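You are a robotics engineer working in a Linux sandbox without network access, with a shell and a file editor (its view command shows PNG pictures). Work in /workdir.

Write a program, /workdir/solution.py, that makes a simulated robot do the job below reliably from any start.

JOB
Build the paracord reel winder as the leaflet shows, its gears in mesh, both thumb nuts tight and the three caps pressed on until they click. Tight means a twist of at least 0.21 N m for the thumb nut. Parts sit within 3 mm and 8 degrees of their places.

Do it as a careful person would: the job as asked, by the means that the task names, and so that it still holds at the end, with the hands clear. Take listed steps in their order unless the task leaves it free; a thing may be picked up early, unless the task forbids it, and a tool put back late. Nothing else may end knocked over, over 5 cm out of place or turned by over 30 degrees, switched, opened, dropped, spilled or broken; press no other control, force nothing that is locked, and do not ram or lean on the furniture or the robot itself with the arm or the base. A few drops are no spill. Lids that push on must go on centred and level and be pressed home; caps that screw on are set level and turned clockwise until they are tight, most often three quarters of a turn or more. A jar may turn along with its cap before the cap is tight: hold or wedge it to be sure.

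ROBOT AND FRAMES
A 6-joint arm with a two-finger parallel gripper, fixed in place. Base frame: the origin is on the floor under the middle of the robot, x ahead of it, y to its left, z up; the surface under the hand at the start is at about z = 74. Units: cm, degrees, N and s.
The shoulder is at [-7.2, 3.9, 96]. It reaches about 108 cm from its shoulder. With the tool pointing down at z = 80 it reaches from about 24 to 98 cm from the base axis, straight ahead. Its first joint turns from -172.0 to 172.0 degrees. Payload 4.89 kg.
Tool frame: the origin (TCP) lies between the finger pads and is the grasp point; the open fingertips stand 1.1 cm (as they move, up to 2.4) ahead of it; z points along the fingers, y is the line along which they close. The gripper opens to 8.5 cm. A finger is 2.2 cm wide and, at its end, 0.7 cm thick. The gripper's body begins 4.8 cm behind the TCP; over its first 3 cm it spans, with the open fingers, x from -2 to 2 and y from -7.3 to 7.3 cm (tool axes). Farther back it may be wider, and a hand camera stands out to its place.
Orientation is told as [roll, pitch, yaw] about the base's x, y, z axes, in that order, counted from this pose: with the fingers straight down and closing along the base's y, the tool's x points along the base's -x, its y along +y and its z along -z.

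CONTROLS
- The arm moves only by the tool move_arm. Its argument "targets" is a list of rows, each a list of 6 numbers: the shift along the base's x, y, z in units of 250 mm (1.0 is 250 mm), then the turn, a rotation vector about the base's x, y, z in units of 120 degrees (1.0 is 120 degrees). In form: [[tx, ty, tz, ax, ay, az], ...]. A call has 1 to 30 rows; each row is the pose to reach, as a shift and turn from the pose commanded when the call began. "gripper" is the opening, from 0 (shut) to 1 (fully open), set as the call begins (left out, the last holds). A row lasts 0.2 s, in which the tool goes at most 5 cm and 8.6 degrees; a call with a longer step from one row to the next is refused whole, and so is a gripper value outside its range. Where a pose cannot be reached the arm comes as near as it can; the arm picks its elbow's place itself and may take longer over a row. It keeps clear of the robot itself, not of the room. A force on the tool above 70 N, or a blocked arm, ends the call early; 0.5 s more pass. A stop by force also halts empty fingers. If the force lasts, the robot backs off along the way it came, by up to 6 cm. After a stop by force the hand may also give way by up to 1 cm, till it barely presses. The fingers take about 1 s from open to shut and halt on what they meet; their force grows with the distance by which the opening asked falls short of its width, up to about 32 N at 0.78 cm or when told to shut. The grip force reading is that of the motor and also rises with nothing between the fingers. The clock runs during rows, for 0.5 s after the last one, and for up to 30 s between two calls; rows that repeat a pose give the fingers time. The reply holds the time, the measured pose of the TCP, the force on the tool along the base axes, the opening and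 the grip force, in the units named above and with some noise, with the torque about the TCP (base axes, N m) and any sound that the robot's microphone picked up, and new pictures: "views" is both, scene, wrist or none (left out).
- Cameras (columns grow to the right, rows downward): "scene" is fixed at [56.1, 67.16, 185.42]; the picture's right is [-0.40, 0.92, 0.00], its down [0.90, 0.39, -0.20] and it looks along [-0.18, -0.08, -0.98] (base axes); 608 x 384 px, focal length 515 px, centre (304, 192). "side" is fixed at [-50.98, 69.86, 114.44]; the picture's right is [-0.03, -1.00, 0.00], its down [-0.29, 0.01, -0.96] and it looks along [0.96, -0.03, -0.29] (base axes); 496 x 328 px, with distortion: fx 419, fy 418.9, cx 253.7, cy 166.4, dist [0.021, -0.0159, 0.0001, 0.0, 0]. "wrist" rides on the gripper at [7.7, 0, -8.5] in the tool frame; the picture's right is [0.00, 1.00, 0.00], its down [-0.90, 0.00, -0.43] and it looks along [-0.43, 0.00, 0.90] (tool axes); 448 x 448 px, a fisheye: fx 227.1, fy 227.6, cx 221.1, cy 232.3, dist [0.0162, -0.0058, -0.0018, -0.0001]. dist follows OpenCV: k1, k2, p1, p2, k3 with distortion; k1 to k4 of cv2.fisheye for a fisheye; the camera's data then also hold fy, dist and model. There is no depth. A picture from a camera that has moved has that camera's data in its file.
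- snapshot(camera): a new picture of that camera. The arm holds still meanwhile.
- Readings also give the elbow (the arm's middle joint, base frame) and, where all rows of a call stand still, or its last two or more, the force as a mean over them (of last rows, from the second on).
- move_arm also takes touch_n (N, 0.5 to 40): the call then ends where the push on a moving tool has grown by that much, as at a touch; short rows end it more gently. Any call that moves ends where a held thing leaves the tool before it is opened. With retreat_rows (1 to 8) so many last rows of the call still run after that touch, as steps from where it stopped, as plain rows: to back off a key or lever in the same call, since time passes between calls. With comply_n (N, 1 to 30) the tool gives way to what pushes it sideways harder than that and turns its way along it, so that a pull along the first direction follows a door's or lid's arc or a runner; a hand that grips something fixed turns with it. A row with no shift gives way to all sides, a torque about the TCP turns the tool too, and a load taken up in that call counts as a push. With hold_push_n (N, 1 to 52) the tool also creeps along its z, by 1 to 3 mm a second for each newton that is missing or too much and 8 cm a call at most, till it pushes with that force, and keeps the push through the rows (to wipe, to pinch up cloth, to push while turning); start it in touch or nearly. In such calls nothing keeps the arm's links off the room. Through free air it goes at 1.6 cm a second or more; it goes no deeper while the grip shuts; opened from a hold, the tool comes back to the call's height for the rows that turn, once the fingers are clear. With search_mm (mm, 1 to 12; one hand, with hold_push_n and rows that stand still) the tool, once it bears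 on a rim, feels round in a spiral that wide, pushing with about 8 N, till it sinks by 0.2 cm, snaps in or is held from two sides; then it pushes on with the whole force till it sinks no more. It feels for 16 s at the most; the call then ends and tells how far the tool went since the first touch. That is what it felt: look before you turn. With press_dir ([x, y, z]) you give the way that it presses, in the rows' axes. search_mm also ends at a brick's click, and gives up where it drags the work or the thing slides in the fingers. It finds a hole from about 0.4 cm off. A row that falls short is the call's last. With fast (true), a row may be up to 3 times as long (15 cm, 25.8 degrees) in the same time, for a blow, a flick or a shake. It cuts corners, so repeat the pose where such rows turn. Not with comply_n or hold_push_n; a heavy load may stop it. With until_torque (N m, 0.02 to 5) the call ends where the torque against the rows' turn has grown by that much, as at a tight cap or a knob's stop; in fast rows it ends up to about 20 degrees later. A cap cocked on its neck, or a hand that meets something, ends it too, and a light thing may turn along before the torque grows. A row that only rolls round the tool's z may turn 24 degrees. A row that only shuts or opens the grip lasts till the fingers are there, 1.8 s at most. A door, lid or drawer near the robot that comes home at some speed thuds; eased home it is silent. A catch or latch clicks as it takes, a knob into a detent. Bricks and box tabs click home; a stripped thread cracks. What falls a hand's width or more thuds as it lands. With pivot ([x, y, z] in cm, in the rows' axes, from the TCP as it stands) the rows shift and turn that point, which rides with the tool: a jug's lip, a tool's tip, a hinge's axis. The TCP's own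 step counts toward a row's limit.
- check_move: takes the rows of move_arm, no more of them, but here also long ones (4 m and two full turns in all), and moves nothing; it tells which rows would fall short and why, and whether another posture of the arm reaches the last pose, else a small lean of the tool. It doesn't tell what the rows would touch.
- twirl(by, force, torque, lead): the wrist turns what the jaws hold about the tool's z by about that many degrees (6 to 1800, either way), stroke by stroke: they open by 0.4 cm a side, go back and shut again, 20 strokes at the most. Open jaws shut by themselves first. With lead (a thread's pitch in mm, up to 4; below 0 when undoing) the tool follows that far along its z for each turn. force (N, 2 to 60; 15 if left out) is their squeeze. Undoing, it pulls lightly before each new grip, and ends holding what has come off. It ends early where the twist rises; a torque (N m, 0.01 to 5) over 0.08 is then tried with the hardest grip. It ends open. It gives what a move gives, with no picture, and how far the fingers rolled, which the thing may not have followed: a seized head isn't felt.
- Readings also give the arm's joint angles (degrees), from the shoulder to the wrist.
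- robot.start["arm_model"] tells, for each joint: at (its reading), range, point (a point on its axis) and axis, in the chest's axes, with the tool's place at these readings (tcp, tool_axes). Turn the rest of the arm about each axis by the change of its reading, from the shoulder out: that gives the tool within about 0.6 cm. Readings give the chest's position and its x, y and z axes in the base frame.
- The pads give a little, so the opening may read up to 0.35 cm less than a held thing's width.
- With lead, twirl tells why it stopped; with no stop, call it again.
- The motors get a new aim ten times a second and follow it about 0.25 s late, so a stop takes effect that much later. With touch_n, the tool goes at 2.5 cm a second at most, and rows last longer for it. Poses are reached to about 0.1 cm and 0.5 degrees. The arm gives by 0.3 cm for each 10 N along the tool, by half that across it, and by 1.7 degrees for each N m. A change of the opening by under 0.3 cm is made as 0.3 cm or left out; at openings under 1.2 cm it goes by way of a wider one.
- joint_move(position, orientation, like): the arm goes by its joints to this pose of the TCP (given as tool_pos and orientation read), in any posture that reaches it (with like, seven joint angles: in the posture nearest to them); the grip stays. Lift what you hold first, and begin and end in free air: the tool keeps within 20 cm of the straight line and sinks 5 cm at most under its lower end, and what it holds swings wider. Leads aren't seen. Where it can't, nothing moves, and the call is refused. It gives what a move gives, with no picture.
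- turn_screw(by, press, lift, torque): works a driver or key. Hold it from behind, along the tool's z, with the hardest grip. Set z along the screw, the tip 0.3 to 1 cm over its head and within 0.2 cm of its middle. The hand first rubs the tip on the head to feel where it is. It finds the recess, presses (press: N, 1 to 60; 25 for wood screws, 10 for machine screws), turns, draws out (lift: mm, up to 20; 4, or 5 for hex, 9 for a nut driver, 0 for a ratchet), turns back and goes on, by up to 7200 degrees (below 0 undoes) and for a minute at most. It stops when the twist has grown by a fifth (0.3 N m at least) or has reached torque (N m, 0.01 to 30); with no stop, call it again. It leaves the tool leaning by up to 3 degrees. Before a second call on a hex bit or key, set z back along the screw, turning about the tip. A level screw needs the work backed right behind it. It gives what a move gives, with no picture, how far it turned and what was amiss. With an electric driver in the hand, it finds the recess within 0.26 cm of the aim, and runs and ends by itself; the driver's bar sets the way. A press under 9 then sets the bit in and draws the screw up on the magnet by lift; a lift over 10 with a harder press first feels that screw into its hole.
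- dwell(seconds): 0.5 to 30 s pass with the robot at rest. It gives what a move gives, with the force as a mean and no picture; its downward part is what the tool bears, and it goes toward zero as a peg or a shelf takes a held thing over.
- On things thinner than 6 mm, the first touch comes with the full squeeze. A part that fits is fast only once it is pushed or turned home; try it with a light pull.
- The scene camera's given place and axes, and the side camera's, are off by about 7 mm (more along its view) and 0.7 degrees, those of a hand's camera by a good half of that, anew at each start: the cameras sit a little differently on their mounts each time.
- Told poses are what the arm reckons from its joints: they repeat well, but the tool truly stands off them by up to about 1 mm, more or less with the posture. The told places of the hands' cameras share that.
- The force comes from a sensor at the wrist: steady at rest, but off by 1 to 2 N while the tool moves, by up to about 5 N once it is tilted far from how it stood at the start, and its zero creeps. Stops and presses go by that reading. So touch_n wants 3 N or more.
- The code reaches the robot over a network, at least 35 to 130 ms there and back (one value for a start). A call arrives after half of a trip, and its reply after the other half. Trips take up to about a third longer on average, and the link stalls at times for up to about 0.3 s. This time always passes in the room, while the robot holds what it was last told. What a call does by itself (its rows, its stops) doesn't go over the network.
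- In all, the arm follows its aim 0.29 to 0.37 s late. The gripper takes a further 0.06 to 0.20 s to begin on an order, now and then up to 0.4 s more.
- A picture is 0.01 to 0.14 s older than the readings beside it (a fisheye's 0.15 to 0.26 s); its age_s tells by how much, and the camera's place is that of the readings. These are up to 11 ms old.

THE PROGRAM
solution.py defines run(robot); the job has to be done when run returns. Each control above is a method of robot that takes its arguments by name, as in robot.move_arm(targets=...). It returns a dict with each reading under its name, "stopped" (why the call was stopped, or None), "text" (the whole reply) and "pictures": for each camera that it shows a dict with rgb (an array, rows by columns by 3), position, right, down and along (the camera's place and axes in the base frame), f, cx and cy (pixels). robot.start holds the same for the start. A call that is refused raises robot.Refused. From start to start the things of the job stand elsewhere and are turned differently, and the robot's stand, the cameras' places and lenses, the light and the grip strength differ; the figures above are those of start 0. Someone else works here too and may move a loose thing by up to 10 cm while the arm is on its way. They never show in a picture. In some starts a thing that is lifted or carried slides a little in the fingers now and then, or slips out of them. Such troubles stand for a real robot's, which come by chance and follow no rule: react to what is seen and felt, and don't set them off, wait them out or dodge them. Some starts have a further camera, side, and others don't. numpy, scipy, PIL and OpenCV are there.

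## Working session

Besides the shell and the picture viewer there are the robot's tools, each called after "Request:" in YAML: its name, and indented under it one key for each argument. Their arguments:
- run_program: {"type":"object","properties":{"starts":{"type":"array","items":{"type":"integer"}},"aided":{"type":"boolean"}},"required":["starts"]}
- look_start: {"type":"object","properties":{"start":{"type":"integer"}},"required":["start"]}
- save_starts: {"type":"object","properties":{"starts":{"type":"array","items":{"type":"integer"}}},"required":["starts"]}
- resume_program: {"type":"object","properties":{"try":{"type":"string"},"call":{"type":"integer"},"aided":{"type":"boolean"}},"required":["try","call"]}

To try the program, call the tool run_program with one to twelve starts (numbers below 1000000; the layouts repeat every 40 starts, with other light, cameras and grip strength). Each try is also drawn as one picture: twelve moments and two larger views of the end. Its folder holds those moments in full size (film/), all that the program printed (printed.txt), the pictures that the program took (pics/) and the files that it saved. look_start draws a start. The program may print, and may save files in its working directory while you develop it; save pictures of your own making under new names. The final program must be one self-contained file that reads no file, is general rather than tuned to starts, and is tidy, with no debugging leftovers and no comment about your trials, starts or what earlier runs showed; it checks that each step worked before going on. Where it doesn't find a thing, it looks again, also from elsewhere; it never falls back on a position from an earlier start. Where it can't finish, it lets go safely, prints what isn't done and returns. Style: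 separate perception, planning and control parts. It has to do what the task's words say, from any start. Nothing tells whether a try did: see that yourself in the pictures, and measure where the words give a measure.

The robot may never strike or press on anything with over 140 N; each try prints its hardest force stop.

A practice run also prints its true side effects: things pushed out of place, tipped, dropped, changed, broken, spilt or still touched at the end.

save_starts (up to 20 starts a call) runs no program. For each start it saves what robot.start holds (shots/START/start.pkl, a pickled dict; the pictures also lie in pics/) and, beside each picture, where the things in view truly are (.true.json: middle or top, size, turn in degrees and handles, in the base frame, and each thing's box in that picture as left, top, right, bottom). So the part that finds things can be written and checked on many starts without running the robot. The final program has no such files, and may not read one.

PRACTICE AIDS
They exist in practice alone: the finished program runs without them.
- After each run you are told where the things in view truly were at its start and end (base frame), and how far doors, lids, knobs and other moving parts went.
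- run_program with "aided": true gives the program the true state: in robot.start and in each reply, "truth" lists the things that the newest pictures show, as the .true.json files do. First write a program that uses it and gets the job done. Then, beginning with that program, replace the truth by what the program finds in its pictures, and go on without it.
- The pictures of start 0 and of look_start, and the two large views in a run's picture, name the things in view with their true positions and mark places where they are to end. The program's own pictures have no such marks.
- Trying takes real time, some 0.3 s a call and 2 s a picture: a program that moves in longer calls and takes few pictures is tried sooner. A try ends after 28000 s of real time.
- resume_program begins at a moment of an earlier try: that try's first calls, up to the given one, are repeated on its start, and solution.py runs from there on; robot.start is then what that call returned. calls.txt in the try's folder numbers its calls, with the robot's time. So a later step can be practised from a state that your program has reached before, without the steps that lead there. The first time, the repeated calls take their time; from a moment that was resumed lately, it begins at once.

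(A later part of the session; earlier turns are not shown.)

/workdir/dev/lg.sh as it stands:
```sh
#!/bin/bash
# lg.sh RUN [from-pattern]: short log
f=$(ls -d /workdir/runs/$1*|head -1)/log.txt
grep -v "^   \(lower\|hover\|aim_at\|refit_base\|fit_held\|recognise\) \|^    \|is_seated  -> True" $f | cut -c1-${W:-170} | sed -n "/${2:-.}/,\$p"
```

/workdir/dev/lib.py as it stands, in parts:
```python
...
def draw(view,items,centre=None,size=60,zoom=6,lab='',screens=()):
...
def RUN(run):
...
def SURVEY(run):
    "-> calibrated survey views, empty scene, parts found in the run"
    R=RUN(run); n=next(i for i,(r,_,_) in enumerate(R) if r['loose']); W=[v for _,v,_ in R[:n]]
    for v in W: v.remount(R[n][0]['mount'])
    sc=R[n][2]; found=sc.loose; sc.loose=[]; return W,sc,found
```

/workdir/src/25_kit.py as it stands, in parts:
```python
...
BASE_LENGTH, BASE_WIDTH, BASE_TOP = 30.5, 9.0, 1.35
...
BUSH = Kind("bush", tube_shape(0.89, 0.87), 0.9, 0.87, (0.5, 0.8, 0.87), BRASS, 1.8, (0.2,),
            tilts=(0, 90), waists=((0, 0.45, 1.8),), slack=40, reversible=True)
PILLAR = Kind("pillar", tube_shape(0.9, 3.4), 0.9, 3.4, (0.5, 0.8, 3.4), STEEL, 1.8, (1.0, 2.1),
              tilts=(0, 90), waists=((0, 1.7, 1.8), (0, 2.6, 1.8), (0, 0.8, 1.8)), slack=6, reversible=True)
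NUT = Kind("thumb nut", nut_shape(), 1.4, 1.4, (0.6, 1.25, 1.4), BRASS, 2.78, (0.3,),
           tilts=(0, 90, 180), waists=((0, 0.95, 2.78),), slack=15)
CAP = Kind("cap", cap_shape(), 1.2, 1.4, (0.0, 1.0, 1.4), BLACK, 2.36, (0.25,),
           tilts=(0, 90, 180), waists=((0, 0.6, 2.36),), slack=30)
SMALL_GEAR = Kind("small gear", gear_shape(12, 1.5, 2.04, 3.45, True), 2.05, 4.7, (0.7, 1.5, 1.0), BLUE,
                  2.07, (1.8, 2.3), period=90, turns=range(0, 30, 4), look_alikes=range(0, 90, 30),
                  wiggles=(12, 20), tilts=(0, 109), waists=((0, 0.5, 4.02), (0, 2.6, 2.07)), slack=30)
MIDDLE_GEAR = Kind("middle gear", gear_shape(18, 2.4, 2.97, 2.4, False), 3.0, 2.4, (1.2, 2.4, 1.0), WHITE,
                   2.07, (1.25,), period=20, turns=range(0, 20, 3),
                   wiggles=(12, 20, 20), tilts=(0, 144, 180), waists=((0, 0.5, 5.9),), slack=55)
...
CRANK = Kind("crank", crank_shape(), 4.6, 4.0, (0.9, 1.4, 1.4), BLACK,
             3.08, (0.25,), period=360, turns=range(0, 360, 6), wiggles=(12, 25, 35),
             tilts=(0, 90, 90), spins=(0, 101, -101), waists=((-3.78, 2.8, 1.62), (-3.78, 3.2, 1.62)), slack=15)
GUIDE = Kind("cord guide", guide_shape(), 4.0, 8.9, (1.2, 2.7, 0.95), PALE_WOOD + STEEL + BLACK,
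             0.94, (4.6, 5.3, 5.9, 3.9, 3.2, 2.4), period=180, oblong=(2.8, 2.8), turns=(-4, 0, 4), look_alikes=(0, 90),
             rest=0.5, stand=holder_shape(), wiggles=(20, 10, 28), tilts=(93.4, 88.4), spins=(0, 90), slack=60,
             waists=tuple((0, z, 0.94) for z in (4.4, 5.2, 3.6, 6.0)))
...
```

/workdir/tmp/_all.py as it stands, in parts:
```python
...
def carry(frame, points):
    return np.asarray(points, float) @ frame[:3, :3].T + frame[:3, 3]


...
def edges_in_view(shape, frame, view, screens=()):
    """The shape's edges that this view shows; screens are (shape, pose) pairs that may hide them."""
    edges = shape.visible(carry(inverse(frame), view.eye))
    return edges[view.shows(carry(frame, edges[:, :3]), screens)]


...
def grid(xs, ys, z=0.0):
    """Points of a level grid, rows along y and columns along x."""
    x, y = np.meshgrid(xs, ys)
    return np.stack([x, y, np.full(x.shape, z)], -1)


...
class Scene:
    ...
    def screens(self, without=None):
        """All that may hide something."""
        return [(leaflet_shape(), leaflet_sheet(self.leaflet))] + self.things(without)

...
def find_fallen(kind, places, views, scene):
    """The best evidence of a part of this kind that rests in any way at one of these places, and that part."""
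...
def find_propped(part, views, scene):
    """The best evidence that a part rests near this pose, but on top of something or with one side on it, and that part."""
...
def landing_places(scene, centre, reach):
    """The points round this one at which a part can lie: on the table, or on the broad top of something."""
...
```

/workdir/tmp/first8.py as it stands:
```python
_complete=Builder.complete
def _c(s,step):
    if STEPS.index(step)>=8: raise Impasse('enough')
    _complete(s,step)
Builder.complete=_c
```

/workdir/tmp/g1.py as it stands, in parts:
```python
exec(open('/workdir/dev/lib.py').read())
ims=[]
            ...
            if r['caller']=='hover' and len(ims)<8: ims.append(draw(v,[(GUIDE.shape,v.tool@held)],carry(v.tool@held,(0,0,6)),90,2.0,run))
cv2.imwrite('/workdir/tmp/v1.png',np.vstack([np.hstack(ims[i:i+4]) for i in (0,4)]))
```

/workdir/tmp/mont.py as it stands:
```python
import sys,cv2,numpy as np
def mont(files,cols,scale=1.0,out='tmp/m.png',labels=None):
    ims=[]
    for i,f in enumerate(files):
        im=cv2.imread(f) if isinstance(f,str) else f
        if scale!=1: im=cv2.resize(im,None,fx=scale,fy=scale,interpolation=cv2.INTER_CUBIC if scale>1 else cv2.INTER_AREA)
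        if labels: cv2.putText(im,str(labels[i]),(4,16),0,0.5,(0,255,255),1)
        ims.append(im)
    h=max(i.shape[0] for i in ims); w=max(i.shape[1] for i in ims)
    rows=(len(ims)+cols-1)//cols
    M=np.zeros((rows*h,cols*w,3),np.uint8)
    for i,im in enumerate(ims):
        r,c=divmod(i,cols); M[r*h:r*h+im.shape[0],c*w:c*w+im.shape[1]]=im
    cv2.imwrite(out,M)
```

Request:
run_program:
  starts: [52,64,43,11,3,70,92,104,83,91,44,46]
  aided: true

```text
start 52: the program ran to its end; ended at 1084 s after 398 calls; force stops 0; side effects: none; picture: runs/039_start52/film.png
truly, at the start (base frame, cm): winder base middle [24.4, -51.9, 79.4], turned 32.0 degrees; shaft bush middle [63.0, -29.7, 74.4], turned -164.0 degrees; large gear middle [39.8, -26.7, 76.3], turned 47.0 degrees; shaft bush middle [52.1, -12.3, 74.4], turned -18.0 degrees; middle gear middle [47.0, -18.9, 75.2], turned 48.0 degrees; shaft bush middle [25.4, -22.7, 74.4], turned -112.0 degrees; small gear middle [38.7, -16.3, 76.3], turned 130.0 degrees; pillar middle [31.2, -20.2, 75.7], turned -5.0 degrees; pillar middle [48.5, -41.1, 75.7], turned 105.0 degrees; bridge plate middle [20.5, -37.0, 75.6], turned -129.0 degrees; crank middle [4.8, -46.1, 76.0], turned 151.0 degrees; winder reel middle [6.5, -68.8, 76.0], turned 1.0 degrees; cord guide middle [18.3, -83.6, 78.9], turned -161.0 degrees; shaft cap middle [-1.1, -61.6, 74.7], turned 101.0 degrees; shaft cap middle [0.0, -55.7, 74.7], turned -81.0 degrees; shaft cap middle [-5.6, -57.4, 74.7], turned -162.0 degrees
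truly, at the end (base frame, cm): winder base middle [24.4, -51.9, 79.4], turned 32.0 degrees; shaft bush middle [23.2, -52.7, 75.8], turned 164.0 degrees; large gear middle [18.2, -55.8, 78.6], turned -148.0 degrees; shaft bush middle [18.3, -55.8, 75.8], turned 12.0 degrees; middle gear middle [23.1, -52.8, 77.5], turned 42.0 degrees; shaft bush middle [27.0, -50.3, 75.8], turned -93.0 degrees; small gear middle [27.0, -50.2, 78.6], turned -58.0 degrees; pillar middle [32.5, -46.8, 77.1], turned -15.0 degrees; pillar middle [13.6, -58.8, 77.1], turned 90.0 degrees; bridge plate middle [20.5, -36.9, 75.6], turned -130.0 degrees; crank middle [4.8, -46.1, 76.0], turned 151.0 degrees; winder reel middle [6.5, -68.8, 76.0], turned 1.0 degrees; cord guide middle [18.3, -83.6, 78.9], turned -161.0 degrees; shaft cap middle [-1.1, -61.6, 74.7], turned 101.0 degrees; shaft cap middle [0.0, -55.7, 74.7], turned -81.0 degrees; shaft cap middle [-5.6, -57.4, 74.7], turned -162.0 degrees
Stopped because enough. Not fitted: bridge plate, thumb nut, thumb nut, reel, crank, cap, cap, cap, cord guide.
grip 28.8 done 8 sim 1084 real 1101 calls 398 X; bush0; fingers did not close on bush#80; bush0; X; bush0; X; bush0; X; small109; set_down; small0; X; middle0; X; large124; set_down; large0; X; set_down; pillar0; X; pillar0

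start 64: the program ran to its end; ended at 1064 s after 391 calls; force stops 1, the hardest at 70 N; side effects: none; picture: runs/039_start64/film.png
truly, at the start (base frame, cm): winder base middle [48.9, 68.3, 79.4], turned -47.0 degrees; shaft bush middle [21.7, 84.6, 74.4], turned -129.0 degrees; large gear middle [30.9, 82.1, 76.3], turned -37.0 degrees; shaft bush middle [25.4, 88.4, 74.4], turned 31.0 degrees; middle gear middle [10.7, 82.9, 75.2], turned 26.0 degrees; shaft bush middle [18.9, 65.9, 74.4], turned 64.0 degrees; small gear middle [39.7, 64.1, 76.3], turned -62.0 degrees; pillar middle [25.2, 75.2, 75.7], turned 113.0 degrees; pillar middle [31.0, 71.9, 75.7], turned 123.0 degrees; bridge plate middle [36.3, 55.9, 75.6], turned -48.0 degrees; crank middle [58.6, 32.9, 76.0], turned 109.0 degrees; winder reel middle [75.8, 48.5, 76.0], turned 117.0 degrees; cord guide middle [63.3, 44.2, 78.9], turned -50.0 degrees; shaft cap middle [73.3, 35.5, 74.7], turned -116.0 degrees; shaft cap middle [62.6, 53.7, 74.7], turned 10.0 degrees; shaft cap middle [47.6, 39.5, 74.7], turned -148.0 degrees
truly, at the end (base frame, cm): winder base middle [48.9, 68.3, 79.4], turned -47.0 degrees; shaft bush middle [47.8, 69.5, 75.8], turned 180.0 degrees; large gear middle [43.8, 73.7, 78.6], turned 43.0 degrees; shaft bush middle [51.0, 66.2, 75.8], turned 46.0 degrees; middle gear middle [47.9, 69.4, 77.5], turned 23.0 degrees; shaft bush middle [43.8, 73.6, 75.8], turned 83.0 degrees; small gear middle [51.0, 66.1, 78.6], turned 133.0 degrees; pillar middle [40.0, 77.7, 77.1], turned 120.0 degrees; pillar middle [55.4, 61.5, 77.1], turned 21.0 degrees; bridge plate middle [36.3, 55.9, 75.6], turned -48.0 degrees; crank middle [58.6, 32.9, 76.0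], turned 109.0 degrees; winder reel middle [75.8, 48.5, 76.0], turned 117.0 degrees; cord guide middle [63.3, 44.2, 78.9], turned -50.0 degrees; shaft cap middle [73.3, 35.5, 74.7], turned -116.0 degrees; shaft cap middle [62.6, 53.7, 74.7], turned 10.0 degrees; shaft cap middle [47.6, 39.5, 74.7], turned -148.0 degrees
Stopped because enough. Not fitted: bridge plate, thumb nut, thumb nut, reel, crank, cap, cap, cap, cord guide.
grip 33.8 done 8 sim 1064 real 1080 calls 391 X; bush0; X; bush0; X; bush0; X; small133; set_down; small0; fingers did not close on middle gear#219; middle0; X; middle0; X; set_down; arm was stopped: it fell short#274; large0; X; pillar0; X; pillar90; set_down; pillar0

start 43: the program ran to its end; ended at 933 s after 358 calls; force stops 0; side effects: none; picture: runs/039_start43/film.png
truly, at the start (base frame, cm): winder base middle [72.0, 12.8, 79.4], turned -90.0 degrees; shaft bush middle [82.2, 49.3, 74.4], turned -126.0 degrees; large gear middle [73.0, 36.5, 76.3], turned -90.0 degrees; shaft bush middle [73.1, 48.7, 74.4], turned 166.0 degrees; middle gear middle [62.7, 36.1, 75.2], turned 98.0 degrees; shaft bush middle [74.9, 54.7, 74.4], turned -56.0 degrees; small gear middle [57.8, 44.9, 76.3], turned 154.0 degrees; pillar middle [82.6, 44.8, 75.7], turned 5.0 degrees; pillar middle [56.8, 51.5, 75.7], turned -149.0 degrees; bridge plate middle [55.4, 21.6, 75.6], turned -92.0 degrees; crank middle [61.1, -14.8, 76.0], turned 174.0 degrees; winder reel middle [72.6, -8.7, 76.0], turned -59.0 degrees; cord guide middle [86.0, -16.0, 78.9], turned -99.0 degrees; shaft cap middle [62.7, 20.6, 74.7], turned -20.0 degrees; shaft cap middle [67.0, -26.5, 74.7], turned 173.0 degrees; shaft cap middle [62.2, -9.3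, 74.7], turned -138.0 degrees
truly, at the end (base frame, cm): winder base middle [72.0, 12.7, 79.4], turned -90.0 degrees; shaft bush middle [72.0, 14.3, 75.8], turned -28.0 degrees; large gear middle [72.0, 20.1, 78.6], turned -90.0 degrees; shaft bush middle [72.0, 9.8, 75.8], turned 167.0 degrees; middle gear middle [72.0, 14.4, 77.5], turned 60.0 degrees; shaft bush middle [72.0, 20.1, 75.8], turned -49.0 degrees; small gear middle [72.0, 9.7, 78.6], turned 180.0 degrees; pillar middle [72.0, 3.3, 77.1], turned -28.0 degrees; pillar middle [71.9, 25.7, 77.1], turned -140.0 degrees; bridge plate middle [55.4, 21.6, 75.6], turned -92.0 degrees; crank middle [61.1, -14.8, 76.0], turned 174.0 degrees; winder reel middle [72.6, -8.7, 76.0], turned -59.0 degrees; cord guide middle [86.0, -16.0, 78.9], turned -99.0 degrees; shaft cap middle [62.7, 20.6, 74.7], turned -20.0 degrees; shaft cap middle [67.0, -26.5, 74.7], turned 173.0 degrees; shaft cap middle [62.2, -9.3, 74.7], turned -138.0 degrees
Stopped because enough. Not fitted: bridge plate, thumb nut, thumb nut, reel, crank, cap, cap, cap, cord guide.
grip 39.8 done 8 sim 933 real 986 calls 358 large0; X; bush0; X; bush0; X; bush0; X; small29; set_down; small0; X; middle0; X; large0; X; pillar0; X; pillar0

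start 11: the program ran to its end; ended at 1135 s after 420 calls; force stops 0; side effects: none; picture: runs/039_start11/film.png
truly, at the start (base frame, cm): winder base middle [46.8, 54.4, 79.4], turned -45.0 degrees; shaft bush middle [28.9, 58.5, 74.4], turned -50.0 degrees; large gear middle [35.8, 92.7, 76.3], turned -127.0 degrees; shaft bush middle [18.9, 57.7, 74.4], turned 81.0 degrees; middle gear middle [27.5, 87.4, 75.2], turned -87.0 degrees; shaft bush middle [10.1, 72.7, 74.4], turned 173.0 degrees; small gear middle [22.5, 62.7, 76.3], turned -164.0 degrees; pillar middle [12.8, 57.8, 75.7], turned -52.0 degrees; pillar middle [25.7, 74.6, 75.7], turned 149.0 degrees; bridge plate middle [32.8, 45.6, 75.6], turned -47.0 degrees; crank middle [50.9, 61.7, 76.0], turned -42.0 degrees; winder reel middle [57.7, 16.3, 76.0], turned -116.0 degrees; cord guide middle [60.2, 36.9, 78.9], turned -39.0 degrees; shaft cap middle [47.6, 42.4, 74.7], turned -38.0 degrees; shaft cap middle [51.6, 33.7, 74.7], turned -47.0 degrees; shaft cap middle [39.4, 49.5, 74.7], turned -91.0 degrees
truly, at the end (base frame, cm): winder base middle [46.8, 54.4, 79.4], turned -45.0 degrees; shaft bush middle [45.7, 55.6, 75.8], turned 151.0 degrees; large gear middle [41.6, 59.7, 78.6], turned -136.0 degrees; shaft bush middle [41.6, 59.6, 75.8], turned 80.0 degrees; middle gear middle [45.7, 55.5, 77.5], turned -95.0 degrees; shaft bush middle [48.9, 52.3, 75.8], turned 176.0 degrees; small gear middle [48.9, 52.3, 78.6], turned -136.0 degrees; pillar middle [37.6, 63.6, 77.1], turned -55.0 degrees; pillar middle [53.5, 47.7, 77.1], turned 62.0 degrees; bridge plate middle [32.8, 45.6, 75.6], turned -47.0 degrees; crank middle [50.9, 61.7, 76.0], turned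 -42.0 degrees; winder reel middle [57.7, 16.3, 76.0], turned -116.0 degrees; cord guide middle [60.2, 36.9, 78.9], turned -39.0 degrees; shaft cap middle [47.6, 42.4, 74.7], turned -38.0 degrees; shaft cap middle [51.6, 33.7, 74.7], turned -47.0 degrees; shaft cap middle [39.4, 49.5, 74.7], turned -91.0 degrees
Stopped because enough. Not fitted: bridge plate, thumb nut, thumb nut, reel, crank, cap, cap, cap, cord guide.
grip 30.0 done 8 sim 1135 real 1184 calls 420 X; bush0; X; bush0; X; bush0; X; set_down; small0; part has slipped#183; small25; set_down; small0; X; middle0; X; large13; set_down; large0; X; pillar0; X; pillar91; set_down; pillar0

start 3: the program ran to its end; ended at 1305 s after 442 calls; force stops 0; side effects: none; picture: runs/039_start3/film.png
truly, at the start (base frame, cm): winder base middle [72.0, 12.8, 79.4], turned -90.0 degrees; shaft bush middle [82.2, 49.3, 74.4], turned -126.0 degrees; large gear middle [73.0, 36.5, 76.3], turned -90.0 degrees; shaft bush middle [73.1, 48.7, 74.4], turned 166.0 degrees; middle gear middle [62.7, 36.1, 75.2], turned 98.0 degrees; shaft bush middle [74.9, 54.7, 74.4], turned -56.0 degrees; small gear middle [57.8, 44.9, 76.3], turned 154.0 degrees; pillar middle [82.6, 44.8, 75.7], turned 5.0 degrees; pillar middle [56.8, 51.5, 75.7], turned -149.0 degrees; bridge plate middle [55.4, 21.6, 75.6], turned -92.0 degrees; crank middle [61.1, -14.8, 76.0], turned 174.0 degrees; winder reel middle [72.6, -8.7, 76.0], turned -59.0 degrees; cord guide middle [86.0, -16.0, 78.9], turned -99.0 degrees; shaft cap middle [62.7, 20.6, 74.7], turned -20.0 degrees; shaft cap middle [67.0, -26.5, 74.7], turned 173.0 degrees; shaft cap middle [62.2, -9.3, 74.7], turned -138.0 degrees
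truly, at the end (base frame, cm): winder base middle [72.0, 12.7, 79.4], turned -90.0 degrees; shaft bush middle [72.0, 14.3, 75.8], turned -139.0 degrees; large gear middle [72.0, 20.1, 78.6], turned -90.0 degrees; shaft bush middle [72.0, 9.7, 75.8], turned -166.0 degrees; middle gear middle [72.0, 14.3, 77.5], turned 100.0 degrees; shaft bush middle [72.0, 20.1, 75.8], turned -49.0 degrees; small gear middle [72.0, 9.7, 78.6], turned 175.0 degrees; pillar middle [72.0, 3.3, 77.1], turned -2.0 degrees; pillar middle [71.9, 25.7, 77.1], turned -163.0 degrees; bridge plate middle [55.4, 21.6, 75.6], turned -92.0 degrees; crank middle [61.1, -14.8, 76.0], turned 174.0 degrees; winder reel middle [72.6, -8.7, 76.0], turned -59.0 degrees; cord guide middle [86.0, -16.0, 78.9], turned -99.0 degrees; shaft cap middle [62.7, 20.6, 74.7], turned -20.0 degrees; shaft cap middle [67.0, -26.5, 74.7], turned 173.0 degrees; shaft cap middle [62.2, -9.3, 74.7], turned -138.0 degrees
Stopped because enough. Not fitted: bridge plate, thumb nut, thumb nut, reel, crank, cap, cap, cap, cord guide.
grip 37.7 done 8 sim 1305 real 1346 calls 442 X; bush0; X; bush0; X; bush0; fingers did not close on bush#141; bush0; X; small0; X; middle0; X; large132; push; large0; large123; set_down; large0; X; pillar90; set_down; pillar0; X; pillar0

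start 70: the program ran to its end; ended at 1112 s after 404 calls; force stops 1, the hardest at 70 N; side effects: none; picture: runs/039_start70/film.png
truly, at the start (base frame, cm): winder base middle [40.6, 56.1, 79.4], turned -37.0 degrees; shaft bush middle [3.8, 72.1, 74.4], turned 74.0 degrees; large gear middle [23.4, 70.8, 76.3], turned -42.0 degrees; shaft bush middle [24.2, 54.1, 74.4], turned 54.0 degrees; middle gear middle [15.5, 78.1, 75.2], turned -138.0 degrees; shaft bush middle [21.6, 60.3, 74.4], turned 155.0 degrees; small gear middle [28.6, 94.9, 76.3], turned 140.0 degrees; pillar middle [-3.3, 71.3, 75.7], turned -170.0 degrees; pillar middle [15.8, 59.9, 75.7], turned 118.0 degrees; bridge plate middle [27.0, 40.4, 75.6], turned -37.0 degrees; crank middle [51.7, 13.9, 76.0], turned 72.0 degrees; winder reel middle [59.0, 35.7, 76.0], turned 128.0 degrees; cord guide middle [70.6, 41.5, 78.9], turned -38.0 degrees; shaft cap middle [33.8, 46.9, 74.7], turned 45.0 degrees; shaft cap middle [49.0, 36.7, 74.7], turned 115.0 degrees; shaft cap middle [38.0, 41.3, 74.7], turned 34.0 degrees
truly, at the end (base frame, cm): winder base middle [40.6, 56.1, 79.4], turned -37.0 degrees; shaft bush middle [34.8, 60.6, 75.8], turned 91.0 degrees; large gear middle [34.8, 60.6, 78.6], turned -38.0 degrees; shaft bush middle [39.4, 57.1, 75.8], turned 120.0 degrees; middle gear middle [39.4, 57.1, 77.5], turned -47.0 degrees; shaft bush middle [43.0, 54.3, 75.8], turned 154.0 degrees; small gear middle [43.0, 54.3, 78.6], turned 143.0 degrees; pillar middle [48.2, 50.4, 77.1], turned -170.0 degrees; pillar middle [30.3, 64.0, 77.1], turned 110.0 degrees; bridge plate middle [27.0, 40.4, 75.6], turned -37.0 degrees; crank middle [51.7, 13.9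, 76.0], turned 72.0 degrees; winder reel middle [59.0, 35.7, 76.0], turned 128.0 degrees; cord guide middle [70.6, 41.5, 78.9], turned -38.0 degrees; shaft cap middle [33.8, 46.9, 74.7], turned 45.0 degrees; shaft cap middle [49.0, 36.7, 74.7], turned 115.0 degrees; shaft cap middle [38.0, 41.3, 74.7], turned 34.0 degrees
Stopped because enough. Not fitted: bridge plate, thumb nut, thumb nut, reel, crank, cap, cap, cap, cord guide.
grip 34.1 done 8 sim 1112 real 1176 calls 404 X; bush0; X; bush0; X; bush0; X; small0; X; middle180; set_down; middle144; set_down; middle0; X; set_down; large0; X; pillar90; set_down; pillar0; X; pillar0

start 92: the program ran to its end; ended at 987 s after 361 calls; force stops 0; side effects: none; picture: runs/039_start92/film.png
truly, at the start (base frame, cm): winder base middle [24.4, -51.9, 79.4], turned 32.0 degrees; shaft bush middle [63.0, -29.7, 74.4], turned -164.0 degrees; large gear middle [39.8, -26.7, 76.3], turned 47.0 degrees; shaft bush middle [52.1, -12.3, 74.4], turned -18.0 degrees; middle gear middle [47.0, -18.9, 75.2], turned 48.0 degrees; shaft bush middle [25.4, -22.7, 74.4], turned -112.0 degrees; small gear middle [38.7, -16.3, 76.3], turned 130.0 degrees; pillar middle [31.2, -20.2, 75.7], turned -5.0 degrees; pillar middle [48.5, -41.1, 75.7], turned 105.0 degrees; bridge plate middle [20.5, -37.0, 75.6], turned -129.0 degrees; crank middle [4.8, -46.1, 76.0], turned 151.0 degrees; winder reel middle [6.5, -68.8, 76.0], turned 1.0 degrees; cord guide middle [18.3, -83.6, 78.9], turned -161.0 degrees; shaft cap middle [-1.1, -61.6, 74.7], turned 101.0 degrees; shaft cap middle [0.0, -55.7, 74.7], turned -81.0 degrees; shaft cap middle [-5.6, -57.4, 74.7], turned -162.0 degrees
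truly, at the end (base frame, cm): winder base middle [24.4, -51.9, 79.4], turned 32.0 degrees; shaft bush middle [23.2, -52.7, 75.8], turned -146.0 degrees; large gear middle [18.2, -55.8, 78.6], turned 33.0 degrees; shaft bush middle [18.3, -55.8, 75.8], turned -8.0 degrees; middle gear middle [23.1, -52.7, 77.5], turned 43.0 degrees; shaft bush middle [27.0, -50.2, 75.8], turned -108.0 degrees; small gear middle [27.0, -50.2, 78.6], turned 122.0 degrees; pillar middle [32.4, -46.8, 77.1], turned -9.0 degrees; pillar middle [13.6, -58.8, 77.1], turned 153.0 degrees; bridge plate middle [20.5, -37.0, 75.6], turned -129.0 degrees; crank middle [4.8, -46.1, 76.0], turned 151.0 degrees; winder reel middle [6.5, -68.8, 76.0], turned 1.0 degrees; cord guide middle [18.3, -83.6, 78.9], turned -161.0 degrees; shaft cap middle [-1.1, -61.6, 74.7], turned 101.0 degrees; shaft cap middle [0.0, -55.7, 74.7], turned -81.0 degrees; shaft cap middle [-5.6, -57.4, 74.7], turned -162.0 degrees
Stopped because enough. Not fitted: bridge plate, thumb nut, thumb nut, reel, crank, cap, cap, cap, cord guide.
grip 41.2 done 8 sim 987 real 1004 calls 361 X; bush0; X; bush0; X; bush0; X; small0; X; middle0; X; large0; X; pillar90; set_down; pillar0; X; pillar0

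start 104: the program ran to its end; ended at 949 s after 368 calls; force stops 0; side effects: none; picture: runs/039_start104/film.png
truly, at the start (base frame, cm): winder base middle [48.9, 68.3, 79.4], turned -47.0 degrees; shaft bush middle [21.7, 84.7, 74.4], turned -129.0 degrees; large gear middle [30.9, 82.1, 76.3], turned -37.0 degrees; shaft bush middle [25.4, 88.4, 74.4], turned 31.0 degrees; middle gear middle [10.7, 82.9, 75.2], turned 26.0 degrees; shaft bush middle [18.9, 65.9, 74.4], turned 64.0 degrees; small gear middle [39.7, 64.1, 76.3], turned -62.0 degrees; pillar middle [25.2, 75.2, 75.7], turned 113.0 degrees; pillar middle [31.0, 71.9, 75.7], turned 123.0 degrees; bridge plate middle [36.3, 55.9, 75.6], turned -48.0 degrees; crank middle [58.6, 33.0, 76.0], turned 109.0 degrees; winder reel middle [75.8, 48.5, 76.0], turned 117.0 degrees; cord guide middle [63.3, 44.2, 78.9], turned -50.0 degrees; shaft cap middle [73.2, 35.5, 74.7], turned -116.0 degrees; shaft cap middle [62.6, 53.7, 74.7], turned 10.0 degrees; shaft cap middle [47.6, 39.5, 74.7], turned -148.0 degrees
truly, at the end (base frame, cm): winder base middle [48.9, 68.3, 79.4], turned -47.0 degrees; shaft bush middle [47.8, 69.5, 75.8], turned -119.0 degrees; large gear middle [43.8, 73.6, 78.6], turned -47.0 degrees; shaft bush middle [51.0, 66.1, 75.8], turned 40.0 degrees; middle gear middle [47.8, 69.5, 77.5], turned 24.0 degrees; shaft bush middle [43.8, 73.7, 75.8], turned 72.0 degrees; small gear middle [51.0, 66.1, 78.6], turned -44.0 degrees; pillar middle [40.0, 77.8, 77.1], turned 120.0 degrees; pillar middle [55.3, 61.4, 77.1], turned 123.0 degrees; bridge plate middle [36.3, 55.9, 75.6], turned -48.0 degrees; crank middle [58.6, 33.0, 76.0], turned 109.0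 degrees; winder reel middle [75.8, 48.5, 76.0], turned 117.0 degrees; cord guide middle [63.3, 44.2, 78.9], turned -50.0 degrees; shaft cap middle [73.2, 35.5, 74.7], turned -116.0 degrees; shaft cap middle [62.6, 53.7, 74.7], turned 10.0 degrees; shaft cap middle [47.6, 39.5, 74.7], turned -148.0 degrees
Stopped because enough. Not fitted: bridge plate, thumb nut, thumb nut, reel, crank, cap, cap, cap, cord guide.
grip 22.7 done 8 sim 949 real 950 calls 368 X; bush0; large0; X; bush34; set_down; bush0; X; bush0; X; small0; X; middle0; X; set_down; large0; X; pillar0; X; set_down; pillar0

start 83: the program ran to its end; ended at 1821 s after 492 calls; force stops 0; side effects: none; picture: runs/039_start83/film.png
truly, at the start (base frame, cm): winder base middle [72.0, 12.8, 79.4], turned -90.0 degrees; shaft bush middle [82.2, 49.3, 74.4], turned -126.0 degrees; large gear middle [73.0, 36.5, 76.3], turned -90.0 degrees; shaft bush middle [73.1, 48.7, 74.4], turned 166.0 degrees; middle gear middle [62.7, 36.1, 75.2], turned 98.0 degrees; shaft bush middle [74.9, 54.7, 74.4], turned -56.0 degrees; small gear middle [57.8, 44.9, 76.3], turned 154.0 degrees; pillar middle [82.6, 44.8, 75.7], turned 5.0 degrees; pillar middle [56.8, 51.5, 75.7], turned -149.0 degrees; bridge plate middle [55.4, 21.6, 75.6], turned -92.0 degrees; crank middle [61.1, -14.8, 76.0], turned 174.0 degrees; winder reel middle [72.6, -8.7, 76.0], turned -59.0 degrees; cord guide middle [86.0, -16.0, 78.9], turned -99.0 degrees; shaft cap middle [62.7, 20.6, 74.7], turned -20.0 degrees; shaft cap middle [67.0, -26.5, 74.7], turned 173.0 degrees; shaft cap middle [62.2, -9.3, 74.7], turned -138.0 degrees
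truly, at the end (base frame, cm): winder base middle [72.0, 12.7, 79.4], turned -90.0 degrees; shaft bush middle [72.0, 14.3, 75.8], turned -127.0 degrees; large gear middle [73.0, 36.5, 76.3], turned -90.0 degrees; shaft bush middle [72.0, 20.1, 76.7], turned 168.0 degrees; middle gear middle [62.7, 36.1, 75.2], turned 98.0 degrees; shaft bush middle [72.0, 20.1, 75.8], turned 103.0 degrees; small gear middle [57.8, 44.9, 76.3], turned 154.0 degrees; pillar middle [82.6, 44.8, 75.7], turned 5.0 degrees; pillar middle [56.8, 51.5, 75.7], turned -149.0 degrees; bridge plate middle [55.4, 21.6, 75.6], turned -92.0 degrees; crank middle [61.1, -14.8, 76.0], turned 174.0 degrees; winder reel middle [72.6, -8.7, 76.0], turned -59.0 degrees; cord guide middle [86.0, -16.0, 78.9], turned -99.0 degrees; shaft cap middle [62.7, 20.6, 74.7], turned -20.0 degrees; shaft cap middle [67.0, -26.5, 74.7], turned 173.0 degrees; shaft cap middle [62.2, -9.3, 74.7], turned -138.0 degrees
Stopped because a bush is not to be found. Not fitted: bush, small gear, middle gear, large gear, pillar, pillar, bridge plate, thumb nut, thumb nut, reel, crank, cap, cap, cap, cord guide.
grip 35.7 done 2 sim 1821 real 1971 calls 492 X; bush0; X; NOTFOUND; there is no way for arm#293; NOTFOUND; NOTFOUND; a bush is not to be found#490

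start 91: the program ran to its end; ended at 1024 s after 388 calls; force stops 0; side effects: none; picture: runs/039_start91/film.png
truly, at the start (base frame, cm): winder base middle [46.8, 54.4, 79.4], turned -45.0 degrees; shaft bush middle [28.9, 58.5, 74.4], turned -50.0 degrees; large gear middle [35.8, 92.7, 76.3], turned -127.0 degrees; shaft bush middle [18.9, 57.7, 74.4], turned 81.0 degrees; middle gear middle [27.5, 87.4, 75.2], turned -87.0 degrees; shaft bush middle [10.1, 72.7, 74.4], turned 173.0 degrees; small gear middle [22.5, 62.7, 76.3], turned -164.0 degrees; pillar middle [12.8, 57.8, 75.7], turned -52.0 degrees; pillar middle [25.7, 74.6, 75.7], turned 149.0 degrees; bridge plate middle [32.8, 45.6, 75.6], turned -47.0 degrees; crank middle [50.9, 61.7, 76.0], turned -42.0 degrees; winder reel middle [57.7, 16.3, 76.0], turned -116.0 degrees; cord guide middle [60.2, 36.9, 78.9], turned -39.0 degrees; shaft cap middle [47.6, 42.4, 74.7], turned -38.0 degrees; shaft cap middle [51.6, 33.7, 74.7], turned -47.0 degrees; shaft cap middle [39.4, 49.5, 74.7], turned -91.0 degrees
truly, at the end (base frame, cm): winder base middle [46.8, 54.4, 79.4], turned -45.0 degrees; shaft bush middle [48.9, 52.3, 75.8], turned -31.0 degrees; large gear middle [41.7, 59.6, 78.6], turned -135.0 degrees; shaft bush middle [41.6, 59.6, 75.8], turned 80.0 degrees; middle gear middle [45.7, 55.6, 77.5], turned -95.0 degrees; shaft bush middle [45.7, 55.6, 75.8], turned 99.0 degrees; small gear middle [48.9, 52.3, 78.6], turned -134.0 degrees; pillar middle [37.7, 63.6, 77.1], turned -41.0 degrees; pillar middle [53.4, 47.7, 77.1], turned 152.0 degrees; bridge plate middle [32.8, 45.6, 75.6], turned -47.0 degrees; crank middle [50.9, 61.7, 76.0], turned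 -42.0 degrees; winder reel middle [57.7, 16.3, 76.0], turned -116.0 degrees; cord guide middle [60.2, 36.9, 78.9], turned -39.0 degrees; shaft cap middle [47.6, 42.4, 74.7], turned -38.0 degrees; shaft cap middle [51.6, 33.7, 74.7], turned -47.0 degrees; shaft cap middle [39.4, 49.5, 74.7], turned -91.0 degrees
Stopped because enough. Not fitted: bridge plate, thumb nut, thumb nut, reel, crank, cap, cap, cap, cord guide.
grip 22.3 done 8 sim 1024 real 1153 calls 388 X; bush0; X; bush0; X; bush0; X; small0; small0; X; middle0; X; large0; part has slipped#278; pillar0; X; pillar90; set_down; pillar0; part has slipped#357; pillar0

start 44: the program ran to its end; ended at 1151 s after 331 calls; force stops 0; side effects: none; picture: runs/039_start44/film.png
truly, at the start (base frame, cm): winder base middle [39.8, 64.1, 79.4], turned -41.0 degrees; shaft bush middle [10.1, 63.7, 74.4], turned 5.0 degrees; large gear middle [15.1, 80.4, 76.3], turned 41.0 degrees; shaft bush middle [14.6, 67.2, 74.4], turned -128.0 degrees; middle gear middle [4.3, 75.7, 75.2], turned -174.0 degrees; shaft bush middle [-6.4, 79.8, 74.4], turned -124.0 degrees; small gear middle [23.8, 87.5, 76.3], turned 95.0 degrees; pillar middle [28.2, 62.9, 75.7], turned -101.0 degrees; pillar middle [20.0, 71.7, 75.7], turned -147.0 degrees; bridge plate middle [26.6, 52.9, 75.6], turned -38.0 degrees; crank middle [45.9, 34.9, 76.0], turned -51.0 degrees; winder reel middle [53.7, 42.6, 76.0], turned 63.0 degrees; cord guide middle [58.4, 50.4, 78.9], turned -36.0 degrees; shaft cap middle [53.0, 30.5, 74.7], turned 146.0 degrees; shaft cap middle [68.8, 40.6, 74.7], turned 71.0 degrees; shaft cap middle [42.0, 31.0, 74.7], turned 162.0 degrees
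truly, at the end (base frame, cm): winder base middle [39.8, 64.1, 79.4], turned -41.0 degrees; shaft bush middle [38.7, 65.1, 75.8], turned 31.0 degrees; large gear middle [15.1, 80.4, 76.3], turned 41.0 degrees; shaft bush middle [36.1, 63.3, 75.8], turned -118.0 degrees; middle gear middle [4.3, 75.7, 75.2], turned -174.0 degrees; shaft bush middle [34.3, 68.9, 75.8], turned -123.0 degrees; small gear middle [23.8, 87.5, 76.3], turned 95.0 degrees; pillar middle [28.2, 62.9, 75.7], turned -101.0 degrees; pillar middle [20.0, 71.7, 75.7], turned -147.0 degrees; bridge plate middle [26.6, 52.9, 75.6], turned -38.0 degrees; crank middle [45.9, 34.9, 76.0], turned -51.0 degrees; winder reel middle [53.7, 42.6, 76.0], turned 63.0 degrees; cord guide middle [58.4, 50.4, 78.9], turned -36.0 degrees; shaft cap middle [53.0, 30.5, 74.7], turned 146.0 degrees; shaft cap middle [68.8, 40.6, 74.7], turned 71.0 degrees; shaft cap middle [42.0, 31.0, 74.7], turned 162.0 degrees
Stopped because a bush is not to be found. Not fitted: bush, small gear, middle gear, large gear, pillar, pillar, bridge plate, thumb nut, thumb nut, reel, crank, cap, cap, cap, cord guide.
grip 35.8 done 2 sim 1151 real 1437 calls 331 X; bush0; X; bush0; X; NOTFOUND; NOTFOUND; a bush is not to be found#329

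start 46: the program ran to its end; ended at 946 s after 350 calls; force stops 0; side effects: none; picture: runs/039_start46/film.png
truly, at the start (base frame, cm): winder base middle [44.0, 63.5, 79.4], turned 126.0 degrees; shaft bush middle [31.5, 62.3, 74.4], turned 166.0 degrees; large gear middle [22.4, 79.3, 76.3], turned 39.0 degrees; shaft bush middle [34.4, 91.9, 74.4], turned 89.0 degrees; middle gear middle [18.2, 92.6, 75.2], turned -121.0 degrees; shaft bush middle [15.9, 61.2, 74.4], turned 151.0 degrees; small gear middle [10.6, 76.1, 76.3], turned 168.0 degrees; pillar middle [24.0, 70.2, 75.7], turned -130.0 degrees; pillar middle [15.0, 82.1, 75.7], turned 72.0 degrees; bridge plate middle [32.0, 50.4, 75.6], turned -48.0 degrees; crank middle [64.2, 46.9, 76.0], turned 84.0 degrees; winder reel middle [54.9, 43.0, 76.0], turned 58.0 degrees; cord guide middle [75.6, 51.2, 78.9], turned -40.0 degrees; shaft cap middle [50.9, 36.4, 74.7], turned -94.0 degrees; shaft cap middle [44.7, 37.7, 74.7], turned 6.0 degrees; shaft cap middle [59.8, 35.9, 74.7], turned -109.0 degrees
truly, at the end (base frame, cm): winder base middle [44.0, 63.5, 79.4], turned 126.0 degrees; shaft bush middle [44.9, 62.3, 75.8], turned 170.0 degrees; large gear middle [48.3, 57.6, 78.6], turned 36.0 degrees; shaft bush middle [42.3, 65.9, 75.8], turned 93.0 degrees; middle gear middle [45.0, 62.3, 77.5], turned -124.0 degrees; shaft bush middle [48.3, 57.6, 75.8], turned 129.0 degrees; small gear middle [42.3, 66.0, 78.6], turned 124.0 degrees; pillar middle [38.4, 71.1, 77.1], turned -127.0 degrees; pillar middle [51.7, 53.1, 77.1], turned 48.0 degrees; bridge plate middle [31.9, 50.4, 75.6], turned -47.0 degrees; crank middle [64.2, 46.9, 76.0], turned 84.0 degrees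; winder reel middle [54.9, 43.0, 76.0], turned 58.0 degrees; cord guide middle [75.6, 51.2, 78.9], turned -40.0 degrees; shaft cap middle [50.9, 36.4, 74.7], turned -94.0 degrees; shaft cap middle [44.7, 37.7, 74.7], turned 6.0 degrees; shaft cap middle [59.8, 35.9, 74.7], turned -109.0 degrees
Stopped because enough. Not fitted: bridge plate, thumb nut, thumb nut, reel, crank, cap, cap, cap, cord guide.
grip 22.7 done 8 sim 946 real 1025 calls 350 X; bush0; X; bush0; X; bush0; X; small0; X; middle0; X; large0; X; pillar90; set_down; pillar0; X; pillar0
```

```bash
cd /workdir; for s in 64 70; do echo == $s; grep -n -B9 -A5 "STOPS [1-9\[]" runs/039_start$s/log.txt | grep -v "fit_held\|^[0-9]*-    " | cut -c1-200 | head -40; done
```

```text
== 64
158-   is_seated  -> True  
159-   complete (middle gear@-1.6) -> None t706 #257 F0.6 w3.08  (113s)
160-   plan_move  -> (large gear[30.95 82.13 74.15]/53.2,G[c0.0 lean0 yaw53 o4.1],R[c0.7 [43.94 73.71 76.43]/43.4],True)  
161-   aim_at  -> True t712 #259 F0.0 w4.08  
164-   take  -> None t720 #263 F-1.6 w2.08  foot[-22.37  -3.58   1.97] 
165-   INJECT large gear [-9.24 -0.44 10.17]
166-   STOP stopped in row 2: the force on the tool passed its limit at 70 N (the readings are from after the stop); the c #266 [-0.06, -0.03, 0.03]
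167:   STOPS 1, the hardest at 70 N None
168-  ! hover drop #266
169-   sink (3.05,5.00,0.30) -> False t737 #270 F-0.7 w1.40 S foot[-31.05  -3.25   2.7 ] 
170-   set_down  -> None t740 #272 F0.2 w3.12  
171-   get_free  -> None t740 #272 F0.2 w3.12  
172-  ! search the arm was stopped: it fell short #274
== 70
164-   is_seated  -> True  
165-   complete (middle gear@-1.6) -> None t734 #266 F0.3 w3.07  (313s)
166-   plan_move  -> (large gear[23.3  70.79 74.11]/47.6,G[c0.0 lean0 yaw48 o4.1],R[c0.7 [34.76 60.61 76.39]/52.7],True)  
167-   aim_at  -> True t739 #268 F0.0 w4.07  
170-   take  -> None t748 #272 F-1.3 w2.07  foot[-22.61   1.17   1.99] 
171-   INJECT large gear [-22.61   1.17   1.97]
172-   STOP stopped in row 1: the force on the tool passed its limit at 70 N (the readings are from after the stop); the c #274 [-0.1, -0.11, 0.03]
173:   STOPS 1, the hardest at 70 N None
174-  ! hover drop #275
175-   sink (3.05,5.00,0.30) -> False t760 #279 F1.7 w1.41 S foot[-27.81   2.76   2.16] 
176-   set_down  -> None t763 #281 F0.5 w3.11  
177-   get_free  -> None t763 #281 F0.5 w3.11  
178-   find_fallen  -> (57.92,large gear[20.15 75.23 74.11]/59.7)  (24s)
```

```bash
cd /workdir && dev/lg.sh 039_start44 | sed -n '/complete (bush@-1.6/,$p' | head -40; for s in 52 3 64; do echo == $s; grep -B12 -A6 "did not close" runs/039_start$s/log.txt | cut -c1-180 | grep -v "^   find_\|^   recog"; done
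```

```text
   complete (bush@-1.6) -> None t283 #112 F-0.6 w2.83  (80s)
   plan_move  -> (bush[14.59 67.19 74.07]/0.0,G[c0.0 lean0 yaw0 o3.8],R[c2.1 [42.09 62.14 78.12]/-0.9],True)  
   take  -> None t297 #118 F-0.6 w1.77  foot[-21.04 -14.18   2.  ] 
   INJECT bush [-2.23 -3.07  8.78]
  ! hover drop #121
   get_free  -> None t308 #124 F-0.3 w2.81  
   find_fallen  -> (4.56,bush[36.1  63.38 75.39]/0.0)  
   find_fallen  -> (17.80,bush[36.07 63.33 75.39]/0.0)  
   find_propped  -> (11.22,bush[36.28 63.48 75.17]/0.8/t16)  
   find_fallen  -> (3.43,bush[21.08 62.54 74.04]/0.0)  
   find_fallen  -> (8.46,bush[21.13 60.58 74.93]/-21.1/t90)  
   find_propped  -> (5.18,bush[21.12 60.59 74.72]/-25.6/t91)  
   find_fallen  -> (3.90,bush[26.03 68.07 74.04]/-0.0)  (40s)
   find_fallen  -> (3.43,bush[26.72 67.78 74.93]/-58.6/t90)  
   find_propped  -> (2.76,bush[26.6  67.94 75.33]/-62.5/t112)  
   find_fallen  -> (4.90,bush[ 12.62 103.53  74.04]/0.0)  (148s)
   find_fallen  -> (15.60,bush[ 11.27 102.61  74.93]/-43.6/t90)  
   find_propped  -> (8.93,bush[ 11.85 103.29  74.81]/-39.9/t98)  
   find_fallen  -> (3.17,bush[ 18.52 109.4   74.04]/0.0)  (120s)
   find_fallen  -> (6.10,bush[ 17.24 108.58  74.93]/-50.4/t90)  
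   find_propped  -> (6.72,bush[ 17.6  108.24  74.9 ]/-27.4/t134)  
   find_fallen  -> (6.07,bush[52.18 14.88 74.04]/-0.0)  (97s)
   find_fallen  -> (9.38,bush[52.55 14.71 74.93]/-47.6/t90)  
   find_propped  -> (10.15,bush[52.67 14.59 74.69]/-49.7/t78)  
   find_fallen  -> (4.17,bush[ 6.68 97.61 74.04]/0.0)  (74s)
   find_fallen  -> (14.22,bush[ 8.5  99.92 74.93]/-46.0/t90)  
   find_propped  -> (9.14,bush[ 8.78 99.12 74.83]/-43.2/t101)  
   search (bush[36.16 63.25 82.82]/-0.5,bush@3.0) -> None t733 #229 F0.0 w8.50  (790s)
   find_fallen  -> (3.89,bush[36.03 63.33 75.39]/0.0)  
   find_fallen  -> (17.40,bush[36.05 63.35 75.39]/0.0)  
   find_propped  -> (12.19,bush[36.33 63.6  75.15]/2.0/t22)  
   find_fallen  -> (2.13,bush[29.35 78.01 74.04]/-0.0)  
   find_fallen  -> (2.14,bush[29.14 78.42 74.04]/0.0)  
   find_propped  -> (2.23,bush[28.86 78.4  74.07]/1.1/t26)  
   find_fallen  -> (2.35,bush[36.79 49.53 74.04]/0.0)  
   find_fallen  -> (6.89,bush[36.04 50.3  74.93]/-129.9/t90)  
   find_propped  -> (9.26,bush[35.09 49.74 75.44]/-141.7/t113)  
   find_fallen  -> (4.98,bush[ 12.55 103.51  74.04]/0.0)  (40s)
   find_fallen  -> (13.84,bush[ 11.63 102.96  74.93]/-44.2/t90)  
   find_propped  -> (9.95,bush[ 10.98 102.76  74.38]/-25.8/t54)  
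== 52
   fit_held  -> [-0.02  0.03  2.64]/-89.9  
   take  -> None t171 #66 F-1.5 w1.75  foot[3.73 3.88 3.31] 
    truth-held [ 0.06 -0.05 -0.02] 0 [1.8, 1.8, 0.9] 0
   fit_held  -> [-0.02  0.    2.64]/-89.9  
   refit_base  -> [ 24.49 -51.88  74.06]/32.6  
   hover  -> [ 18.28 -55.85  75.44]/2.6 t177 #68 F0.0 w1.75  foot[-7.32  0.02  9.71] 
   sink (7.31,10.00,0.20) -> True t188 #71 F2.6 w1.75  foot[-7.38 -0.04  1.35] 
   lower  -> None t188 #71 F2.6 w1.75  foot[-7.38 -0.04  1.35] 
   is_seated  -> True  
   complete (bush@-7.4) -> None t192 #73 F-0.7 w2.81  (79s)
   plan_move  -> (bush[ 62.97 -29.73  74.09]/-0.0,G[c0.0 lean0 yaw-0 o3.8],R[c0.7 [ 23.15 -52.74  75.44]/2.6],True)  
   aim_at  -> True t200 #75 F0.0 w3.80  
  ! take the fingers did not close on the bush #80
   search (bush[ 63.01 -29.7   74.09]/-0.0,bush@-1.6) -> bush[ 57.84 -34.83  74.09]/0.0 t214 #82 F0.0 w8.50  
   plan_move  -> (bush[ 57.84 -34.83  74.09]/0.0,G[c0.0 lean0 yaw0 o3.8],R[c0.7 [ 23.15 -52.74  75.44]/2.6],True)  
   aim_at  -> True t219 #84 F0.0 w3.84  
    truth-held [-0.01 -0.07  0.02] -0 [1.8, 1.8, 0.9] 0
   fit_held  -> [-0.11  0.01  2.56]/-0.0  
== 3
   fit_held  -> [0.02 0.   2.6 ]/-0.2  
   take  -> None t310 #116 F-1.0 w1.76  foot[-36.03   1.05   2.01] 
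   INJECT bush [-20.4    0.7    6.74]
  ! hover drop #119
   get_free  -> None t321 #122 F0.1 w2.81  
   search (bush[72.61 33.16 80.76]/0.0,bush@3.0) -> bush[72.35 30.47 74.04]/0.0 t350 #133 F0.0 w8.48  (42s)
   plan_move  -> (bush[72.35 30.47 74.04]/0.0,G[c0.0 lean0 yaw90 o3.8],R[c2.1 [71.94  9.72 78.12]/-0.2],True)  
   aim_at  -> True t365 #136 F0.0 w3.75  
  ! take the fingers did not close on the bush #141
   search (bush[72.37 30.52 74.04]/0.0,bush@3.0) -> bush[64.53 30.43 74.04]/0.0 t406 #152 F0.0 w8.50  (50s)
   plan_move  -> (bush[64.53 30.43 74.04]/0.0,G[c0.0 lean0 yaw90 o3.8],R[c2.1 [71.94  9.72 78.12]/-0.2],True)  
== 64
   fit_held  -> [-0.05 -0.04  4.22]/0.7  
   take  -> None t561 #205 F-0.3 w2.08  foot[-27.21 -19.99   2.01] 
    truth-held [0.16 0.01 0.17] -0 [4.1, 4.1, 4.7] 0
   fit_held  -> [-0.04 -0.03  4.22]/0.3  
   refit_base  -> [48.95 68.38 74.15]/-46.6  
   hover  -> [51.   66.22 76.43]/43.4 t569 #207 F0.0 w2.08  foot[ 2.99 -0.01 12.37] 
   sink (9.02,10.00,0.20) -> True t582 #210 F2.5 w2.08  foot[3.03 0.02 2.28] 
   lower  -> None t582 #210 F2.5 w2.08  foot[3.03 0.02 2.28] 
   is_seated  -> True  
   complete (small gear@3.0) -> None t586 #212 F0.4 w3.08  (237s)
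   plan_move  -> (middle gear[10.74 82.95 74.15]/5.7,G[c0.0 lean0 yaw96 o4.1],R[c0.7 [47.86 69.53 76.43]/3.4],True)  
   aim_at  -> True t592 #214 F0.0 w4.08  
  ! take the fingers did not close on the middle gear #219
   search (middle gear[10.76 83.01 74.15]/5.7,middle gear@-1.6) -> middle gear[12.36 78.05 74.15]/7.1 t608 #221 F0.0 w8.50  
   plan_move  -> (middle gear[12.36 78.05 74.15]/7.1,G[c0.0 lean0 yaw97 o4.1],R[c0.7 [47.86 69.53 76.43]/3.4],True)  
   aim_at  -> True t612 #223 F0.0 w4.08  
    truth-held [0.09 0.01 0.15] -0 [5.9, 5.9, 2.4] 0
   fit_held  -> [-0.   -0.02  3.66]/90.4  
```

```bash
cd /workdir && cat > tmp/l1.py <<'EOF'
exec(open('/workdir/dev/lib.py').read())
_ke=known_edges
def no_label(view,scene): return np.vstack([carry(frame, edges_in_view(shape, frame, view)[:, :3]) for shape, frame in scene.screens()])
R=RUN('039_start44')
vs=[(r['n'],v,sc) for r,v,sc in R if 124<r['n']<140]
print([n for n,_,_ in vs])
sc=vs[0][2]; c=np.array([36.1,63.3,75.4])
for name,f in (('masked',_ke),('open',no_label)):
    known_edges=f
    print(name,'first',find_fallen(BUSH,landing_places(sc,c,15),[vs[0][1]],sc)[0], 'close',find_fallen(BUSH,landing_places(sc,c,2),[v for _,v,_ in vs[1:5]],sc)[0])
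cv2.imwrite('/workdir/tmp/v1.png',np.hstack([draw(v,[],c,45,4) for _,v,_ in vs[1:5]]))
known_edges=no_label
for run in ['039_start44','039_start46','039_start52','039_start64','039_start3','039_start91']:
    W,sc,found=SURVEY(run); sc.loose=found; close=W[-6:]; out=[]
    places=carry(sc.base,grid(np.arange(-8,4.5,0.3),np.arange(-4.4,-2.4,0.3),BASE_TOP)).reshape(-1,3)
    for k in (BUSH,NUT,CAP,PILLAR,SMALL_GEAR,MIDDLE_GEAR,CRANK,GUIDE):
        a,p=find_fallen(k,places,close,sc); b=find_propped(p,close,sc)[0] if p else 0
        out.append('%s %.0f/%.0f'%(k.name,a,b))
    print(run,out,flush=True)
EOF
OMP_NUM_THREADS=1 timeout 560 python3 tmp/l1.py
```

```text
[126, 128, 130, 132, 135, 137, 139]
masked first 4.571377537033076 close 17.908733944424934
open first 11.229528111705758 close 40.45838928176857
039_start44 ['bush 10/8', 'thumb nut 5/10', 'cap 11/7', 'pillar 14/10', 'small gear 3/4', 'middle gear 3/1', 'crank 10/11', 'cord guide 14/9']
039_start46 ['bush 5/9', 'thumb nut 9/6', 'cap 12/7', 'pillar 8/7', 'small gear 2/5', 'middle gear 0/0', 'crank 10/3', 'cord guide 8/12']
039_start52 ['bush 13/10', 'thumb nut 10/9', 'cap 12/9', 'pillar 13/10', 'small gear 17/10', 'middle gear 8/6', 'crank 19/15', 'cord guide 9/8']
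039_start64 ['bush 9/7', 'thumb nut 4/4', 'cap 6/7', 'pillar 14/8', 'small gear 0/0', 'middle gear 0/0', 'crank 5/3', 'cord guide 9/6']
039_start3 ['bush 9/8', 'thumb nut 11/7', 'cap 14/8', 'pillar 19/16', 'small gear 8/5', 'middle gear 18/12', 'crank 18/10', 'cord guide 16/11']
039_start91 ['bush 10/10', 'thumb nut 6/7', 'cap 9/6', 'pillar 16/9', 'small gear 5/5', 'middle gear 1/5', 'crank 10/6', 'cord guide 13/7']
```

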